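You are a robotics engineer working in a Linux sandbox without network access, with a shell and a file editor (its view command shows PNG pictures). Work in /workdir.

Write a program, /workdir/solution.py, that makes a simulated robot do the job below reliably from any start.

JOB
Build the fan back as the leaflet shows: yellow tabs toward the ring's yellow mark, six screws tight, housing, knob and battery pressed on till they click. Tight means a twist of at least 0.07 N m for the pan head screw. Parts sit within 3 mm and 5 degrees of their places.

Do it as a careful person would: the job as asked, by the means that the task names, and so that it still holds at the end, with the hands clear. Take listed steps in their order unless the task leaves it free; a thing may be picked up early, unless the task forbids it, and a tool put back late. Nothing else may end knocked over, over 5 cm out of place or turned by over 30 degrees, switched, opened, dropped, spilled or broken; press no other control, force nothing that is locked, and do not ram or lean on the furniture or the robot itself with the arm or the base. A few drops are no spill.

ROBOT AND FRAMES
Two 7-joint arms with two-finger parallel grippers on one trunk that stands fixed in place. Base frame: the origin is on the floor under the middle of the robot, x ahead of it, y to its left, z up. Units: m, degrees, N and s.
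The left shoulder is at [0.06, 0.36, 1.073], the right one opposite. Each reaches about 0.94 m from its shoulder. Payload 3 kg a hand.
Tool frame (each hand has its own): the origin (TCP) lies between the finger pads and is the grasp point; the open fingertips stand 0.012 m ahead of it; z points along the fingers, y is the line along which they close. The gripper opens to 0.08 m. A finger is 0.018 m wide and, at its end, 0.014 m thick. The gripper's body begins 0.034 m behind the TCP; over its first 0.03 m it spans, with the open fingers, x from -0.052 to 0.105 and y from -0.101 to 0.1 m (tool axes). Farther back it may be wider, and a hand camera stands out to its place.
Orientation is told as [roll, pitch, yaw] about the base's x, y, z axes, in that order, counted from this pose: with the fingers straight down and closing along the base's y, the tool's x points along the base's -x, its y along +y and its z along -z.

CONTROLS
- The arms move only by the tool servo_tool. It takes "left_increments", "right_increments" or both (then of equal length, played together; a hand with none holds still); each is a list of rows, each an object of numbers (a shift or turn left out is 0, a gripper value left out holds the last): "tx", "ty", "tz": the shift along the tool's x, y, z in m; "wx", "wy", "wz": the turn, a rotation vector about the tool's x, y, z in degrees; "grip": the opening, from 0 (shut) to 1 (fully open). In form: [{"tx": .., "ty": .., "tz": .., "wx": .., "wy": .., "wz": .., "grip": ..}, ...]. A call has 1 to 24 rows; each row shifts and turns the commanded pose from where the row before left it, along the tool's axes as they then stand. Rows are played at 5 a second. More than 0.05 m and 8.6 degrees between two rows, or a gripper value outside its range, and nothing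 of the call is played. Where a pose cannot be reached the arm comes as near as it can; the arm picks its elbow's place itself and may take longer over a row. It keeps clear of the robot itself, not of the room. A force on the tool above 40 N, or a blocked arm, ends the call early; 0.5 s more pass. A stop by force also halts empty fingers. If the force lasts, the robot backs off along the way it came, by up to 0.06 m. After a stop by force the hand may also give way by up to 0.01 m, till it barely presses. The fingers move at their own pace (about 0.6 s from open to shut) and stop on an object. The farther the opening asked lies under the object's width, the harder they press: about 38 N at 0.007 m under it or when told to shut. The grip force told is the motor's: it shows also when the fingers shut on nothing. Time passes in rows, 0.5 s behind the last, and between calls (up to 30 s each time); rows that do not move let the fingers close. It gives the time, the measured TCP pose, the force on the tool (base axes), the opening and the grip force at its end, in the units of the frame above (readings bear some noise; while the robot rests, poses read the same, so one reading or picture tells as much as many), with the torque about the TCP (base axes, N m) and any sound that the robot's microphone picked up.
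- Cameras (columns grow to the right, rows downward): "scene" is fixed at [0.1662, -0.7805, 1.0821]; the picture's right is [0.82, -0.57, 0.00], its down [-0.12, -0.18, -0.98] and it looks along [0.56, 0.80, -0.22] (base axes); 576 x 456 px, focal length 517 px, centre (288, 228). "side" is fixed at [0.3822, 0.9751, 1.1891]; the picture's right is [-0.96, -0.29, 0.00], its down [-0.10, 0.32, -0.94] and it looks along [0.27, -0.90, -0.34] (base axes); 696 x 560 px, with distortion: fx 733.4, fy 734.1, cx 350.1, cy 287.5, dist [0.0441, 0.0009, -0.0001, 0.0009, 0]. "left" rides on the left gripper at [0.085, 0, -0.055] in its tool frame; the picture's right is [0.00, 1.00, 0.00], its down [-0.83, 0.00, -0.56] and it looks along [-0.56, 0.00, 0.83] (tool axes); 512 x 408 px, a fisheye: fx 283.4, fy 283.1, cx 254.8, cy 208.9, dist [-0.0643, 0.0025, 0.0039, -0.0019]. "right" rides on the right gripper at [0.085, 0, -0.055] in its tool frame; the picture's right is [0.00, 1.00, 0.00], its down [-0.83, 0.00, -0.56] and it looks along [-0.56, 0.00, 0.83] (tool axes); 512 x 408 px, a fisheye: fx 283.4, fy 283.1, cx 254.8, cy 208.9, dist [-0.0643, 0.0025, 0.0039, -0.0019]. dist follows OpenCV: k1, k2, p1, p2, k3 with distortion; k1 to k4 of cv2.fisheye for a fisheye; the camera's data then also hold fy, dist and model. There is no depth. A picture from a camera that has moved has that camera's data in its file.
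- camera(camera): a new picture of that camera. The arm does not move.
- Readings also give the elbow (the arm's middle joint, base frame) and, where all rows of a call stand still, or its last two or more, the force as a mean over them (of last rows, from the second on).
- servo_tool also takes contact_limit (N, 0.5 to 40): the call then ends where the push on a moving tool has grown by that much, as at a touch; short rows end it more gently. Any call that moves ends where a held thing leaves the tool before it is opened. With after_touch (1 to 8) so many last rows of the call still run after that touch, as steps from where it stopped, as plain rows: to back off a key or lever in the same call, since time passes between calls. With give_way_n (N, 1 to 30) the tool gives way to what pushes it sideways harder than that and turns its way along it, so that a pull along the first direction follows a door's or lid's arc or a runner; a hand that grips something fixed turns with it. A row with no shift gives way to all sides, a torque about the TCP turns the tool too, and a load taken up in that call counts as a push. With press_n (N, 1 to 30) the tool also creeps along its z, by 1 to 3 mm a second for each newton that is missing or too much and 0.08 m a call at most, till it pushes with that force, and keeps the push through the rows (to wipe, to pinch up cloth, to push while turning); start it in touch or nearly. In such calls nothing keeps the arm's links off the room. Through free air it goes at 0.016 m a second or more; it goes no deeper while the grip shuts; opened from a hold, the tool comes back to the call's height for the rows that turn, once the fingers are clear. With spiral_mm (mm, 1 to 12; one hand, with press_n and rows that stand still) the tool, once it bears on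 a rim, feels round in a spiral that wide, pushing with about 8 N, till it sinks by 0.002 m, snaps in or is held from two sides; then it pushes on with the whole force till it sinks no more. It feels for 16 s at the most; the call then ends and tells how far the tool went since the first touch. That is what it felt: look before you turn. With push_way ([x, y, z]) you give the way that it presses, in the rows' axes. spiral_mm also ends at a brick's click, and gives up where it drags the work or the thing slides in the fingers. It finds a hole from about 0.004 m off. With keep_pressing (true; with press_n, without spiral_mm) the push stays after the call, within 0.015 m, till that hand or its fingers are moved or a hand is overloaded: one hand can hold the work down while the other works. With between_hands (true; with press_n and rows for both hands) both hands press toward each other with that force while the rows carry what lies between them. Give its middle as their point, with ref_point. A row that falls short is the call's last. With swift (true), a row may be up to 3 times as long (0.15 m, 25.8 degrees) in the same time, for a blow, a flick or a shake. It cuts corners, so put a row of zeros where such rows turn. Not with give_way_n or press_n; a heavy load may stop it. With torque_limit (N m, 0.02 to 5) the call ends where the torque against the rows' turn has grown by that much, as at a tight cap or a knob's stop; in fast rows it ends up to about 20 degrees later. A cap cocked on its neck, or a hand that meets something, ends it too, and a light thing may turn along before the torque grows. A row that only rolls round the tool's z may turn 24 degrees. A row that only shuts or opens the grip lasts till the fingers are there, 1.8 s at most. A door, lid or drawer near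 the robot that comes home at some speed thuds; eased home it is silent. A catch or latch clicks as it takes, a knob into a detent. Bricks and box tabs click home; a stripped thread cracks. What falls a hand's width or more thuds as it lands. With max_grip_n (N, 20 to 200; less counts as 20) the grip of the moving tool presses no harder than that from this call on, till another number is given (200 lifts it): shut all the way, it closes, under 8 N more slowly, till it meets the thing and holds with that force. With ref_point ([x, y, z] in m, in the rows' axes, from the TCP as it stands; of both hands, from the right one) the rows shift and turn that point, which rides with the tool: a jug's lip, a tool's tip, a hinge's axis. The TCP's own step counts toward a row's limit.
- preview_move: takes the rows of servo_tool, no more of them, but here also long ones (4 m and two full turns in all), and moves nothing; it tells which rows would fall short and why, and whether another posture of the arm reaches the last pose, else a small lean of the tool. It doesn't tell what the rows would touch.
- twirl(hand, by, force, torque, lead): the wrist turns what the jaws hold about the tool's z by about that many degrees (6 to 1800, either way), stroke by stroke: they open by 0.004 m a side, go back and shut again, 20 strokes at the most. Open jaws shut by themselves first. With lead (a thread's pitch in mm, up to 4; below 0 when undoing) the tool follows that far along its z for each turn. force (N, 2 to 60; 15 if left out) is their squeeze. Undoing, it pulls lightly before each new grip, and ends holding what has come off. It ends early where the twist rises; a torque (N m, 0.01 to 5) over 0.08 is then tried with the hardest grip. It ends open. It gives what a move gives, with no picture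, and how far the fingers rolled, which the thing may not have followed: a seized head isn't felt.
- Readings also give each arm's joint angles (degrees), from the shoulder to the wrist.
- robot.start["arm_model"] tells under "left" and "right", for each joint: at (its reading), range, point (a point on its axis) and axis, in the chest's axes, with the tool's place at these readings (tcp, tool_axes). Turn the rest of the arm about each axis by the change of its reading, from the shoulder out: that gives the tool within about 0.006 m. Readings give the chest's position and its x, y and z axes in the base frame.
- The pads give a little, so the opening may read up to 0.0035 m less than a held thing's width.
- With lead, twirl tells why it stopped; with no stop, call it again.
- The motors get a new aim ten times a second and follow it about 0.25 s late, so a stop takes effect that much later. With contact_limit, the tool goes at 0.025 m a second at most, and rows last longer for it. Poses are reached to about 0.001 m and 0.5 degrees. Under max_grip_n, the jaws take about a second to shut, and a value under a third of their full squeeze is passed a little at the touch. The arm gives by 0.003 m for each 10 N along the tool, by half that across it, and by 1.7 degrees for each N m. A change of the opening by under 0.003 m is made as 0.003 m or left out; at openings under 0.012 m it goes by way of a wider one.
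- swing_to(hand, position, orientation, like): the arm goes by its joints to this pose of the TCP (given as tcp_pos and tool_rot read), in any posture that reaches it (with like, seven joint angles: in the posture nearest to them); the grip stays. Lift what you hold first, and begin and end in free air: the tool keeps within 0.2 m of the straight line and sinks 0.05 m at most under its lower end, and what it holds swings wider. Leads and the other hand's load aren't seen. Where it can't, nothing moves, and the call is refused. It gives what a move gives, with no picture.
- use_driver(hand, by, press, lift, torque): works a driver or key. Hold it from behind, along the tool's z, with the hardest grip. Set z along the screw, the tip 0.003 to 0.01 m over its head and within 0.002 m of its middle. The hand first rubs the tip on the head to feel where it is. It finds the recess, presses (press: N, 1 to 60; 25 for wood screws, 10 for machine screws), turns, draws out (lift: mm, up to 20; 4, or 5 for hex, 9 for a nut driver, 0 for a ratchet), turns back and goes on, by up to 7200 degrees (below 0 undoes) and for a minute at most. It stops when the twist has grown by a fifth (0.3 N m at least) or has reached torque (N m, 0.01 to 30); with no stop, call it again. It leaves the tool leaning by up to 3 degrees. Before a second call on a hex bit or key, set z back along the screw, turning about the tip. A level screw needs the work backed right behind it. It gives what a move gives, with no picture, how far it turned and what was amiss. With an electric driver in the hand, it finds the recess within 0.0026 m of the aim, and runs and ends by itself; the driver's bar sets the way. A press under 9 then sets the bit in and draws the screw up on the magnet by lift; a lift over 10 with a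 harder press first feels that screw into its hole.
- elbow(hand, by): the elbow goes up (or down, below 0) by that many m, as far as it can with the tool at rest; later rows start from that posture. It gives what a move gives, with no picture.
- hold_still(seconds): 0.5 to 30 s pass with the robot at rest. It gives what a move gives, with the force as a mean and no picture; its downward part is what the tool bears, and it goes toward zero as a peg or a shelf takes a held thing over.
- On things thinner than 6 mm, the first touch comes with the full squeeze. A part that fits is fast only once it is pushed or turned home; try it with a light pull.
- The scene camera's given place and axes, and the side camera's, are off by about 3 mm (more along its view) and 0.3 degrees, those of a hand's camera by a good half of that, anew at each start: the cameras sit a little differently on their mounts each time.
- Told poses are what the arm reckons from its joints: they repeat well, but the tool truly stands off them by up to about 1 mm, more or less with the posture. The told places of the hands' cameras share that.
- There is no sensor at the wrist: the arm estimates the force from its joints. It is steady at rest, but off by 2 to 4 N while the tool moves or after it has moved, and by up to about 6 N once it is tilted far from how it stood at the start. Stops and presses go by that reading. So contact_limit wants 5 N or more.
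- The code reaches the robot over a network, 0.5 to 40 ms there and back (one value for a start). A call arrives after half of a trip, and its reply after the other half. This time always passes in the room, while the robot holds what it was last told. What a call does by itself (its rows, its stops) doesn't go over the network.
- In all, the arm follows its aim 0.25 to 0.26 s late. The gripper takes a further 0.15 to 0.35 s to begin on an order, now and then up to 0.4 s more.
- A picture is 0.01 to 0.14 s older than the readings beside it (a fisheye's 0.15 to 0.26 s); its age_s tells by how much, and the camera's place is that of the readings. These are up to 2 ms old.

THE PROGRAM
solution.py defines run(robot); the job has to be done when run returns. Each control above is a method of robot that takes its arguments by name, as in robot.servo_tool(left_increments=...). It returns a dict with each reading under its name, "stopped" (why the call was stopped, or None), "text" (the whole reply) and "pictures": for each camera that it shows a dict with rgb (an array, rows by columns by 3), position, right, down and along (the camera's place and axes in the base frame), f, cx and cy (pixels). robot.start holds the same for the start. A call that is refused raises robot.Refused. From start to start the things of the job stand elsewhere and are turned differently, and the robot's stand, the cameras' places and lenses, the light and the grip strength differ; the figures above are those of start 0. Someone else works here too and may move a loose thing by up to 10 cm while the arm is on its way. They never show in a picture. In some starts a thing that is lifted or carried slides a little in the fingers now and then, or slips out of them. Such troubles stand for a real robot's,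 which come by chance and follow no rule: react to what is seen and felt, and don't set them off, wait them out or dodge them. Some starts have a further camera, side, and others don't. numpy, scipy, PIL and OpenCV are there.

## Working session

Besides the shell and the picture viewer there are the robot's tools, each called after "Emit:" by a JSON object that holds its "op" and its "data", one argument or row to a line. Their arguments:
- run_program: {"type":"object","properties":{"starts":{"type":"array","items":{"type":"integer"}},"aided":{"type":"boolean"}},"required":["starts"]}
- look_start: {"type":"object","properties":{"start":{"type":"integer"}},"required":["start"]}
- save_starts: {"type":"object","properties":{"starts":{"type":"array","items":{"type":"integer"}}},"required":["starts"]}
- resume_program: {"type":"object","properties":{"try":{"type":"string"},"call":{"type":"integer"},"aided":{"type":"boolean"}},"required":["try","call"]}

Start 0 reads:
clock: 0.0
left_tcp_pos: [0.5676, 0.1518, 1.062]
left_tool_rot: [-0.1, 0.1, 0.3]
left_contact_force: [0.0, 0.0, 0.0]
left_wrist_torque: [0.0, 0.0, 0.0]
left_width: 0.0801
left_gripper_force: 0.1
left_joint angles: [18.1, 0.7, 4.1, 119.0, 0.0, 60.4, 22.6]
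left_elbow: [0.1401, 0.3271, 1.3879]
right_tcp_pos: [0.4646, -0.2445, 1.0849]
right_tool_rot: [0.0, 0.1, 0.0]
right_contact_force: [0.0, 0.0, 0.0]
right_wrist_torque: [0.0, 0.0, 0.0]
right_width: 0.0801
right_gripper_force: 0.1
right_joint angles: [8.1, -22.8, 7.2, 140.2, 3.1, 62.6, 13.3]
right_elbow: [0.0119, -0.3561, 1.3961]
chest position: [-0.0001, 0.0001, 1.0731]
chest axes: [[1.0, 0.0, 0.0], [0.0, 1.0, 0.0], [0.0, 0.0, 1.0]]
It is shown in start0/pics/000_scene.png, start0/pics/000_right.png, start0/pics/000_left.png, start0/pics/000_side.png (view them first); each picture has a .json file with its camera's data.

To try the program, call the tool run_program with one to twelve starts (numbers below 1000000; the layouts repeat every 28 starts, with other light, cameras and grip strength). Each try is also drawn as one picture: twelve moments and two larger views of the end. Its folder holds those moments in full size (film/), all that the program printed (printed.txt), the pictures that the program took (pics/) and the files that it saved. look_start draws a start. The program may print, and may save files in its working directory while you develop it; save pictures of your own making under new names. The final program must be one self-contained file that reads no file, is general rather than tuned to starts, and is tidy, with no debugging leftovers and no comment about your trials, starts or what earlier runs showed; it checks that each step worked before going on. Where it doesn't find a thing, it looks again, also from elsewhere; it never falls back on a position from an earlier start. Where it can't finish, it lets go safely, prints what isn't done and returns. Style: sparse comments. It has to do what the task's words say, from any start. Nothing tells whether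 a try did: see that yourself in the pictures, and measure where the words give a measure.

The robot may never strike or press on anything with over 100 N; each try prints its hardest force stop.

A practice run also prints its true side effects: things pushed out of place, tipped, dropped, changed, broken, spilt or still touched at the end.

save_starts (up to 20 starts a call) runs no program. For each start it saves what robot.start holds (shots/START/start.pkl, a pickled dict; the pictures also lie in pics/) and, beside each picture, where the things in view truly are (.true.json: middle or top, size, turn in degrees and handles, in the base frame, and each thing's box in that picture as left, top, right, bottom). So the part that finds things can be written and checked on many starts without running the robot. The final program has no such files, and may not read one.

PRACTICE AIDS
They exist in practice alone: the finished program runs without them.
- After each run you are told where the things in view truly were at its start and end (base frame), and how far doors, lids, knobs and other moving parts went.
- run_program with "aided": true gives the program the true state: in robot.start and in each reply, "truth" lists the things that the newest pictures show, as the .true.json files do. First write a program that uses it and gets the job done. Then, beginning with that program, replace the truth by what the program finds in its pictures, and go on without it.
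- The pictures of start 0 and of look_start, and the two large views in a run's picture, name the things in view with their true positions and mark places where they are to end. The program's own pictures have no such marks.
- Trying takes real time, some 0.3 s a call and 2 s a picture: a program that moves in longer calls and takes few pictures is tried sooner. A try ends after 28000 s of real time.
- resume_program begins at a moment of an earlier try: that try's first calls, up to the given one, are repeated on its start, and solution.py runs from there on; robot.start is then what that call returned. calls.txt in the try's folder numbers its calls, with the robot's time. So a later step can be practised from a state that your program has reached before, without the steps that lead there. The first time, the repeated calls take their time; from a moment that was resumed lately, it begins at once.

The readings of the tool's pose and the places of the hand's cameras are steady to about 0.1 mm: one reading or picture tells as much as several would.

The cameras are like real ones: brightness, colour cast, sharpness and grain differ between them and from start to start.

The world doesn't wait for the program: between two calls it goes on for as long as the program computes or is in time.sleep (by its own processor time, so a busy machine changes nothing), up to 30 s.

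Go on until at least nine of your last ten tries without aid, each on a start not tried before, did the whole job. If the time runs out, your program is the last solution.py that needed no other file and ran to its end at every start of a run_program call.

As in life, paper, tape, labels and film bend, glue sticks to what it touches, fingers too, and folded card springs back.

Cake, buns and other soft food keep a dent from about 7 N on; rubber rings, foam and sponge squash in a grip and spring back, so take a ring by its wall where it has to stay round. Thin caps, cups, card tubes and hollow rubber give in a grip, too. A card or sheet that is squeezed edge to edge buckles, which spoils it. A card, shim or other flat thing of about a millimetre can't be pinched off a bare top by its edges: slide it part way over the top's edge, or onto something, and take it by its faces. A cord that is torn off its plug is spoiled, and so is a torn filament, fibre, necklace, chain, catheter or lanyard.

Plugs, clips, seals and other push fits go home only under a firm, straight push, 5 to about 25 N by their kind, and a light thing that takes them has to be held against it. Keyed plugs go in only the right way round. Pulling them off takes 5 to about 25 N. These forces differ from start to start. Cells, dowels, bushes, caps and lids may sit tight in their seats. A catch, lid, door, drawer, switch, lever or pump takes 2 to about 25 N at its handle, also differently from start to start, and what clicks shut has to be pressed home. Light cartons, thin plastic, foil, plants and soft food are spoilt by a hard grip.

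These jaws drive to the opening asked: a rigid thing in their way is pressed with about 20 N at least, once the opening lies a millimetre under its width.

```bash
cd /workdir && ls -laR . | head -50 && cat start0/pics/*.json; nproc; free -g; python3 -V; python3 -c "import cv2, scipy, numpy; print(cv2.__version__, scipy.__version__, numpy.__version__)"
```

```text
.:
total 16
drwxr-xr-x  4 agent agent 4096 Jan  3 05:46 .
drwxr-xr-x 22 root  root  4096 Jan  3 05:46 ..
drwxr-xr-x  2 agent agent 4096 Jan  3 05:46 pics
drwxr-xr-x  3 agent agent 4096 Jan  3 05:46 start0

./pics:
total 8
drwxr-xr-x 2 agent agent 4096 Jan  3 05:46 .
drwxr-xr-x 4 agent agent 4096 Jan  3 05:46 ..

./start0:
total 12
drwxr-xr-x 3 agent agent 4096 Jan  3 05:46 .
drwxr-xr-x 4 agent agent 4096 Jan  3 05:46 ..
drwxr-xr-x 2 agent agent 4096 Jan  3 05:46 pics

./start0/pics:
total 1512
drwxr-xr-x 2 agent agent   4096 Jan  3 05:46 .
drwxr-xr-x 3 agent agent   4096 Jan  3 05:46 ..
-rw-r--r-- 1 agent agent    272 Jan  1  1970 000_left.json
-rw-r--r-- 1 agent agent 287389 Jan  1  1970 000_left.png
-rw-r--r-- 1 agent agent    273 Jan  1  1970 000_right.json
-rw-r--r-- 1 agent agent 318790 Jan  1  1970 000_right.png
-rw-r--r-- 1 agent agent    199 Jan  1  1970 000_scene.json
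-rw-r--r-- 1 agent agent 390126 Jan  1  1970 000_scene.png
-rw-r--r-- 1 agent agent    276 Jan  1  1970 000_side.json
-rw-r--r-- 1 agent agent 518467 Jan  1  1970 000_side.png
{"position": [0.4832, 0.1513, 1.1166], "right": [-0.0055, 1.0, -0.0007], "down": [0.8277, 0.005, 0.5612], "along": [0.5612, 0.0025, -0.8277], "f": 283.4, "cx": 254.8, "cy": 208.9, "fy": 283.1, "dist": [-0.0643, 0.0025, 0.0039, -0.0019], "model": "fisheye", "age_s": 0.214}{"position": [0.3805, -0.245, 1.1396], "right": [-0.0011, 1.0, -0.0006], "down": [0.8274, 0.0012, 0.5617], "along": [0.5617, 0.0001, -0.8274], "f": 283.4, "cx": 254.8, "cy": 208.9, "fy": 283.1, "dist": [-0.0643, 0.0025, 0.0039, -0.0019], "model": "fisheye", "age_s": 0.182}{"position": [0.1662, -0.7805, 1.0821], "right": [0.8191, -0.5736, 0.0], "down": [-0.1239, -0.1769, -0.9764], "along": [0.5601, 0.7998, -0.2159], "f": 516.7, "cx": 288.0, "cy": 228.0, "age_s": 0.019}{"position": [0.3822, 0.9751, 1.1891], "right": [-0.9567, -0.2912, 0.0], "down": [-0.0978, 0.3214, -0.9419], "along": [0.2742, -0.9011, -0.336], "f": 733.4, "cx": 350.1, "cy": 287.5, "fy": 734.1, "dist": [0.0441, 0.0009, -0.0001, 0.0009, 0], "model": "radial", "age_s": 0.028}2
               total        used        free      shared  buff/cache   available
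Mem:               3           0           3           0           0           3
Swap:              0           0           0
Python 3.13.15
4.12.0 1.16.1 2.3.5
```

View /workdir/start0/pics/000_scene.png

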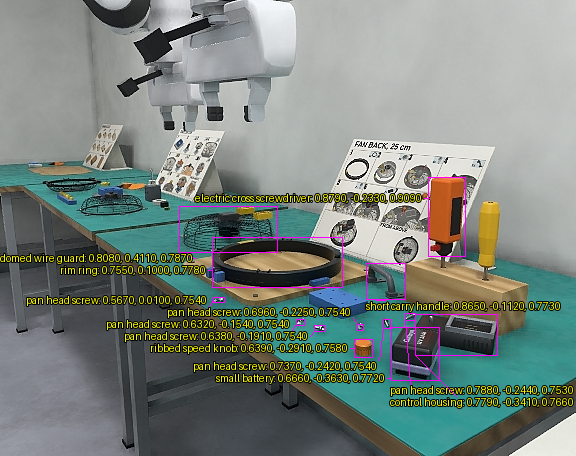

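View /workdir/start0/pics/000_right.png

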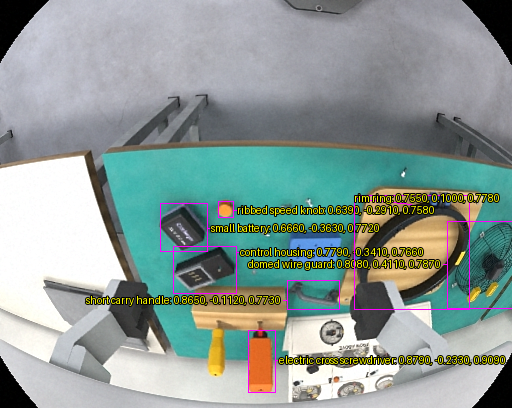

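View /workdir/start0/pics/000_left.png

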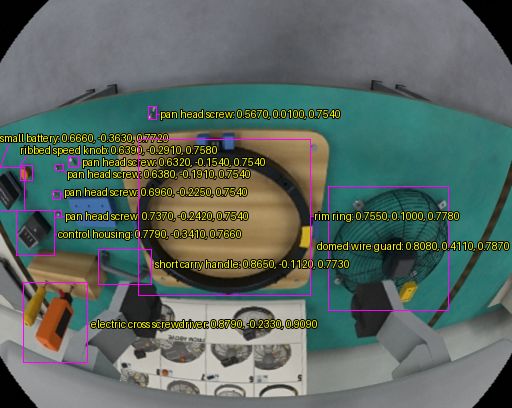

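View /workdir/start0/pics/000_side.png

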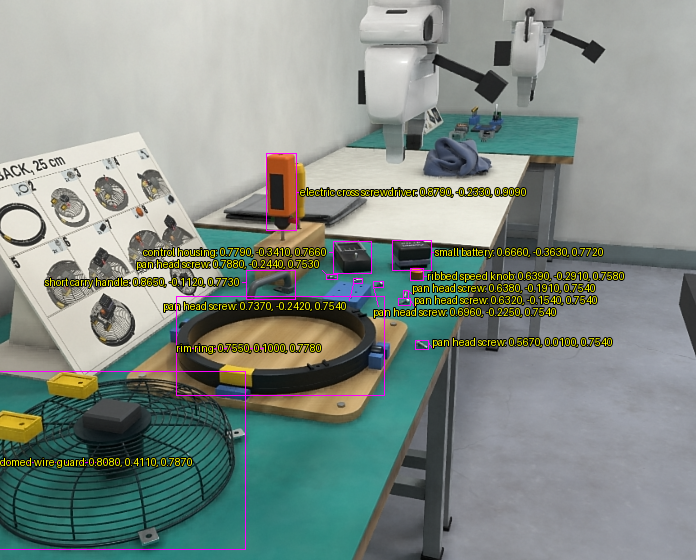

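Emit:
{"op": "save_starts", "data": {
  "starts": [0,1,2,3,4,5,6,7,8,9,10,11,12,13]
}}

```text
shots/0: start.pkl, pics/000_scene.true.json, pics/000_right.true.json, pics/000_left.true.json, pics/000_side.true.json
shots/1: start.pkl, pics/000_scene.true.json, pics/000_right.true.json, pics/000_left.true.json, pics/000_side.true.json
shots/2: start.pkl, pics/000_scene.true.json, pics/000_right.true.json, pics/000_left.true.json, pics/000_side.true.json
shots/3: start.pkl, pics/000_scene.true.json, pics/000_right.true.json, pics/000_left.true.json, pics/000_side.true.json
shots/4: start.pkl, pics/000_scene.true.json, pics/000_right.true.json, pics/000_left.true.json, pics/000_side.true.json
shots/5: start.pkl, pics/000_scene.true.json, pics/000_right.true.json, pics/000_left.true.json, pics/000_side.true.json
shots/6: start.pkl, pics/000_scene.true.json, pics/000_right.true.json, pics/000_left.true.json, pics/000_side.true.json
shots/7: start.pkl, pics/000_scene.true.json, pics/000_right.true.json, pics/000_left.true.json, pics/000_side.true.json
shots/8: start.pkl, pics/000_scene.true.json, pics/000_right.true.json, pics/000_left.true.json, pics/000_side.true.json
shots/9: start.pkl, pics/000_scene.true.json, pics/000_right.true.json, pics/000_left.true.json, pics/000_side.true.json
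shots/10: start.pkl, pics/000_scene.true.json, pics/000_right.true.json, pics/000_left.true.json, pics/000_side.true.json
shots/11: start.pkl, pics/000_scene.true.json, pics/000_right.true.json, pics/000_left.true.json, pics/000_side.true.json
shots/12: start.pkl, pics/000_scene.true.json, pics/000_right.true.json, pics/000_left.true.json, pics/000_side.true.json
shots/13: start.pkl, pics/000_scene.true.json, pics/000_right.true.json, pics/000_left.true.json, pics/000_side.true.json
```

```bash
cd /workdir && ls -R shots | head -40; cat shots/0/pics/*scene*.true.json
```

```text
shots:
0
1
10
11
12
13
2
3
4
5
6
7
8
9

shots/0:
pics
start.pkl

shots/0/pics:
000_left.json
000_left.png
000_left.true.json
000_right.json
000_right.png
000_right.true.json
000_scene.json
000_scene.png
000_scene.true.json
000_side.json
000_side.png
000_side.true.json

shots/1:
pics
start.pkl

shots/1/pics:
000_left.json
{"time_s": 0.0, "things": [{"name": "domed wire guard", "centre": [0.808, 0.411, 0.787], "size": [0.241, 0.241, 0.074], "yaw": -180.0, "tilt": 0, "foot_top_z": [0.75, 0.824], "box": [179, 206, 277, 252]}, {"name": "short carry handle", "centre": [0.865, -0.112, 0.773], "size": [0.04, 0.112, 0.046], "yaw": -21.0, "tilt": 0, "foot_top_z": [0.75, 0.796], "box": [366, 263, 405, 299]}, {"name": "pan head screw", "centre": [0.567, 0.01, 0.754], "size": [0.009, 0.009, 0.018], "yaw": 154.0, "tilt": 79, "foot_top_z": [0.747, 0.76], "box": [213, 297, 224, 302]}, {"name": "pan head screw", "centre": [0.632, -0.154, 0.754], "size": [0.009, 0.009, 0.018], "yaw": 29.0, "tilt": 79, "foot_top_z": [0.747, 0.76], "box": [296, 319, 304, 325]}, {"name": "pan head screw", "centre": [0.638, -0.191, 0.754], "size": [0.009, 0.009, 0.018], "yaw": 96.0, "tilt": 79, "foot_top_z": [0.747, 0.76], "box": [314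, 325, 324, 331]}, {"name": "pan head screw", "centre": [0.788, -0.244, 0.753], "size": [0.009, 0.009, 0.018], "yaw": 118.0, "tilt": 80, "foot_top_z": [0.746, 0.761], "box": [405, 313, 415, 320]}, {"name": "pan head screw", "centre": [0.737, -0.242, 0.754], "size": [0.009, 0.009, 0.018], "yaw": -119.0, "tilt": 79, "foot_top_z": [0.747, 0.76], "box": [383, 319, 390, 328]}, {"name": "pan head screw", "centre": [0.696, -0.225, 0.754], "size": [0.009, 0.009, 0.018], "yaw": 43.0, "tilt": 79, "foot_top_z": [0.747, 0.76], "box": [357, 324, 363, 330]}, {"name": "control housing", "centre": [0.779, -0.341, 0.766], "size": [0.11, 0.056, 0.033], "yaw": -62.0, "tilt": 0, "foot_top_z": [0.75, 0.783], "box": [415, 314, 497, 355]}, {"name": "ribbed speed knob", "centre": [0.639, -0.291, 0.758], "size": [0.024, 0.023, 0.017], "yaw": 11.0, "tilt": 0, "foot_top_z": [0.75, 0.767], "box": [354, 339, 372, 357]}, {"name": "small battery", "centre": [0.666, -0.363, 0.772], "size": [0.065, 0.051, 0.044], "yaw": 30.0, "tilt": 0, "foot_top_z": [0.75, 0.794], "box": [391, 327, 439, 380]}, {"name": "rim ring", "centre": [0.755, 0.1, 0.778], "size": [0.276, 0.302, 0.032], "yaw": -90.0, "tilt": 0, "foot_top_z": [0.762, 0.794], "box": [212, 237, 342, 287]}, {"name": "electric cross screwdriver", "centre": [0.879, -0.233, 0.909], "size": [0.042, 0.042, 0.134], "yaw": -90.0, "tilt": 0, "foot_top_z": [0.842, 0.976], "box": [428, 177, 465, 256]}]}
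```

Emit:
{"op": "save_starts", "data": {
  "starts": [14,15,16,17,18,19,20,21,22,23,24,25,26,27]
}}

```text
shots/14: start.pkl, pics/000_scene.true.json, pics/000_right.true.json, pics/000_left.true.json, pics/000_side.true.json
shots/15: start.pkl, pics/000_scene.true.json, pics/000_right.true.json, pics/000_left.true.json, pics/000_side.true.json
shots/16: start.pkl, pics/000_scene.true.json, pics/000_right.true.json, pics/000_left.true.json, pics/000_side.true.json
shots/17: start.pkl, pics/000_scene.true.json, pics/000_right.true.json, pics/000_left.true.json, pics/000_side.true.json
shots/18: start.pkl, pics/000_scene.true.json, pics/000_right.true.json, pics/000_left.true.json, pics/000_side.true.json
shots/19: start.pkl, pics/000_scene.true.json, pics/000_right.true.json, pics/000_left.true.json, pics/000_side.true.json
shots/20: start.pkl, pics/000_scene.true.json, pics/000_right.true.json, pics/000_left.true.json, pics/000_side.true.json
shots/21: start.pkl, pics/000_scene.true.json, pics/000_right.true.json, pics/000_left.true.json, pics/000_side.true.json
shots/22: start.pkl, pics/000_scene.true.json, pics/000_right.true.json, pics/000_left.true.json, pics/000_side.true.json
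shots/23: start.pkl, pics/000_scene.true.json, pics/000_right.true.json, pics/000_left.true.json, pics/000_side.true.json
shots/24: start.pkl, pics/000_scene.true.json, pics/000_right.true.json, pics/000_left.true.json, pics/000_side.true.json
shots/25: start.pkl, pics/000_scene.true.json, pics/000_right.true.json, pics/000_left.true.json, pics/000_side.true.json
shots/26: start.pkl, pics/000_scene.true.json, pics/000_right.true.json, pics/000_left.true.json, pics/000_side.true.json
shots/27: start.pkl, pics/000_scene.true.json, pics/000_right.true.json, pics/000_left.true.json, pics/000_side.true.json
```

```bash
cd /workdir && python3 -c "
import pickle, json, glob
d=pickle.load(open('shots/0/start.pkl','rb'))
for k,v in d.items():
    if k=='pictures':
        for c,p in v.items(): print(c,{a:(b.shape if a=='rgb' else b) for a,b in p.items()})
    else: print(k,':',v)
"
```

```text
stopped : None
text : clock: 0.0
left_tcp_pos: [0.5676, 0.1518, 1.062]
left_tool_rot: [-0.1, 0.1, 0.3]
left_contact_force: [0.0, 0.0, 0.0]
left_wrist_torque: [0.0, 0.0, 0.0]
left_width: 0.0801
left_gripper_force: 0.1
left_joint angles: [18.1, 0.7, 4.1, 119.0, 0.0, 60.4, 22.6]
left_elbow: [0.1401, 0.3271, 1.3879]
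right_tcp_pos: [0.4646, -0.2445, 1.0849]
right_tool_rot: [0.0, 0.1, 0.0]
right_contact_force: [0.0, 0.0, 0.0]
right_wrist_torque: [0.0, 0.0, 0.0]
right_width: 0.0801
right_gripper_force: 0.1
right_joint angles: [8.1, -22.8, 7.2, 140.2, 3.1, 62.6, 13.3]
right_elbow: [0.0119, -0.3561, 1.3961]
chest position: [-0.0001, 0.0001, 1.0731]
chest axes: [[1.0, 0.0, 0.0], [0.0, 1.0, 0.0], [0.0, 0.0, 1.0]]
clock : 0.0
left_tcp_pos : [0.5676, 0.1518, 1.062]
left_tool_rot : [-0.1, 0.1, 0.3]
left_contact_force : [0.0, 0.0, 0.0]
left_wrist_torque : [0.0, 0.0, 0.0]
left_width : 0.0801
left_gripper_force : 0.1
left_joint angles : [18.1, 0.7, 4.1, 119.0, 0.0, 60.4, 22.6]
left_elbow : [0.1401, 0.3271, 1.3879]
right_tcp_pos : [0.4646, -0.2445, 1.0849]
right_tool_rot : [0.0, 0.1, 0.0]
right_contact_force : [0.0, 0.0, 0.0]
right_wrist_torque : [0.0, 0.0, 0.0]
right_width : 0.0801
right_gripper_force : 0.1
right_joint angles : [8.1, -22.8, 7.2, 140.2, 3.1, 62.6, 13.3]
right_elbow : [0.0119, -0.3561, 1.3961]
chest position : [-0.0001, 0.0001, 1.0731]
chest axes : [[1.0, 0.0, 0.0], [0.0, 1.0, 0.0], [0.0, 0.0, 1.0]]
scene {'position': array([ 0.1662, -0.7805,  1.0821]), 'right': array([ 0.8191, -0.5736,  0.    ]), 'down': array([-0.1239, -0.1769, -0.9764]), 'along': array([ 0.5601,  0.7998, -0.2159]), 'f': 516.7, 'cx': 288.0, 'cy': 228.0, 'age_s': 0.019, 'rgb': (456, 576, 3)}
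right {'position': array([ 0.3805, -0.245 ,  1.1396]), 'right': array([-1.1e-03,  1.0e+00, -6.0e-04]), 'down': array([0.8274, 0.0012, 0.5617]), 'along': array([ 5.617e-01,  1.000e-04, -8.274e-01]), 'f': 283.4, 'cx': 254.8, 'cy': 208.9, 'fy': 283.1, 'dist': array([-0.0643,  0.0025,  0.0039, -0.0019]), 'model': 'fisheye', 'age_s': 0.182, 'rgb': (408, 512, 3)}
left {'position': array([0.4832, 0.1513, 1.1166]), 'right': array([-5.5e-03,  1.0e+00, -7.0e-04]), 'down': array([0.8277, 0.005 , 0.5612]), 'along': array([ 0.5612,  0.0025, -0.8277]), 'f': 283.4, 'cx': 254.8, 'cy': 208.9, 'fy': 283.1, 'dist': array([-0.0643,  0.0025,  0.0039, -0.0019]), 'model': 'fisheye', 'age_s': 0.214, 'rgb': (408, 512, 3)}
side {'position': array([0.3822, 0.9751, 1.1891]), 'right': array([-0.9567, -0.2912,  0.    ]), 'down': array([-0.0978,  0.3214, -0.9419]), 'along': array([ 0.2742, -0.9011, -0.336 ]), 'f': 733.4, 'cx': 350.1, 'cy': 287.5, 'fy': 734.1, 'dist': array([ 0.0441,  0.0009, -0.0001,  0.0009,  0.    ]), 'model': 'radial', 'age_s': 0.028, 'rgb': (560, 696, 3)}
arm_model : {'left': {'at': [18.15, 0.71, 4.14, 119.01, 0.04, 60.35, 22.56], 'range': [[-164.0, 164.0], [-99.0, 99.0], [-164.0, 164.0], [6.0, 174.0], [-164.0, 164.0], [-33.0, 179.0], [-209.0, 119.0]], 'point': [[0.06, 0.36, 0.0], [0.06, 0.36, 0.0], [0.0637, 0.3588, 0.316], [0.1401, 0.3275, 0.315], [0.4864, 0.1854, 0.1962], [0.4864, 0.1854, 0.1962], [0.5677, 0.152, 0.0891]], 'axis': [[0.0, 0.0, -1.0], [0.3114, 0.9503, 0.0], [-0.0118, 0.0039, -0.9999], [0.3792, 0.9253, -0.0009], [-0.8034, 0.3297, 0.4958], [0.3789, 0.9254, -0.0015], [0.0017, 0.0009, 1.0]], 'slides': [False, False, False, False, False, False, False], 'tcp': [0.5675, 0.1519, -0.0109], 'tool_axes': [[-1.0, -0.0051, 0.0017], [-0.0051, 1.0, -0.0009], [-0.0017, -0.0009, -1.0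]]}, 'right': {'at': [8.1, -22.83, 7.24, 140.19, 3.14, 62.58, 13.3], 'range': [[-164.0, 164.0], [-99.0, 99.0], [-164.0, 164.0], [6.0, 174.0], [-164.0, 164.0], [-33.0, 179.0], [-209.0, 119.0]], 'point': [[0.06, -0.36, 0.0], [0.06, -0.36, 0.0], [-0.0614, -0.3773, 0.2912], [0.0118, -0.3564, 0.323], [0.3793, -0.2647, 0.2189], [0.3793, -0.2647, 0.2189], [0.4648, -0.2445, 0.1118]], 'axis': [[0.0, 0.0, 1.0], [-0.1409, 0.99, 0.0], [-0.3841, -0.0547, 0.9217], [-0.2548, 0.9658, -0.0489], [0.8633, 0.2044, -0.4615], [-0.2305, 0.9731, -0.0003], [-0.001, -0.0006, -1.0]], 'slides': [False, False, False, False, False, False, False], 'tcp': [0.4647, -0.2445, 0.0118], 'tool_axes': [[-1.0, -0.0006, 0.001], [-0.0006, 1.0, -0.0006], [-0.001, -0.0006, -1.0]]}}
```

```bash
cd /workdir && python3 -c "
import pickle, json, glob
for s in range(28):
    d=pickle.load(open(f'shots/{s}/start.pkl','rb'))
    th={}
    for f in sorted(glob.glob(f'shots/{s}/pics/*.true.json')):
        for t in json.load(open(f))['things']:
            th[(t['name'],tuple(t['centre']))]=t
    print('==',s,list(d['pictures']), d['left_tcp_pos'],d['left_tool_rot'],d['right_tcp_pos'],d['right_tool_rot'],d['chest position'])
    for k in sorted(th):
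        t=th[k]
        if 'pan head' in k[0]: continue
        print('   ',t['name'][:14],t['centre'],t['yaw'],t['tilt'], t['size'] if s<4 else '', {a:b for a,b in t.items() if a not in ('name','centre','size','yaw','tilt','foot_top_z','box')} or '',end=';')
    print()
    print('    screws',[(t['centre'][0],t['centre'][1],t['tilt']) for k,t in sorted(th.items()) if 'pan head' in k[0]])
"
```

```text
== 0 ['scene', 'right', 'left', 'side'] [0.5676, 0.1518, 1.062] [-0.1, 0.1, 0.3] [0.4646, -0.2445, 1.0849] [0.0, 0.1, 0.0] [-0.0001, 0.0001, 1.0731]
    control housin [0.779, -0.341, 0.766] -62.0 0 [0.11, 0.056, 0.033] ;    domed wire gua [0.808, 0.411, 0.787] -180.0 0 [0.241, 0.241, 0.074] ;    electric cross [0.879, -0.233, 0.909] -90.0 0 [0.042, 0.042, 0.134] ;    ribbed speed k [0.639, -0.291, 0.758] 11.0 0 [0.024, 0.023, 0.017] ;    rim ring [0.755, 0.1, 0.778] -90.0 0 [0.276, 0.302, 0.032] ;    short carry ha [0.865, -0.112, 0.773] -21.0 0 [0.04, 0.112, 0.046] ;    small battery [0.666, -0.363, 0.772] 30.0 0 [0.065, 0.051, 0.044] ;
    screws [(0.567, 0.01, 79), (0.632, -0.154, 79), (0.638, -0.191, 79), (0.696, -0.225, 79), (0.737, -0.242, 79), (0.788, -0.244, 80)]
== 1 ['scene', 'right', 'left', 'side'] [0.545, 0.1848, 1.1151] [0.1, 0.0, -0.1] [0.5511, -0.3155, 1.0212] [0.0, 0.0, 0.0] [-0.0001, -0.0001, 1.073]
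    control housin [0.788, -0.343, 0.766] 57.0 0 [0.11, 0.056, 0.033] ;    cross screwdri [0.88, -0.366, 0.851] -90.0 1 [0.032, 0.028, 0.19] ;    domed wire gua [0.781, 0.404, 0.787] 130.0 0 [0.241, 0.241, 0.074] ;    electric cross [0.879, -0.283, 0.909] -90.0 0 [0.042, 0.042, 0.134] ;Traceback (most recent call last):
  File "<string>", line 13, in <module>
    print('   ',t['name'][:14],t['centre'],t['yaw'],t['tilt'], t['size'] if s<4 else '', {a:b for a,b in t.items() if a not in ('name','centre','size','yaw','tilt','foot_top_z','box')} or '',end=';')
                                           ~^^^^^^^
KeyError: 'yaw'
```

```bash
cd /workdir && mkdir -p v && python3 -c "
import pickle, cv2, numpy as np
for cam in ['left','right','scene']:
  ims=[]
  for s in range(12):
    d=pickle.load(open(f'shots/{s}/start.pkl','rb'))
    im=cv2.resize(d['pictures'][cam]['rgb'][:,:,::-1],(512,408)).copy()
    cv2.putText(im,str(s),(10,30),0,1,(0,0,255),2)
    ims.append(im)
  cv2.imwrite(f'v/m_{cam}.png',np.vstack([np.hstack(ims[i*4:i*4+4]) for i in range(3)]))
"
```

```text
(no output)
```

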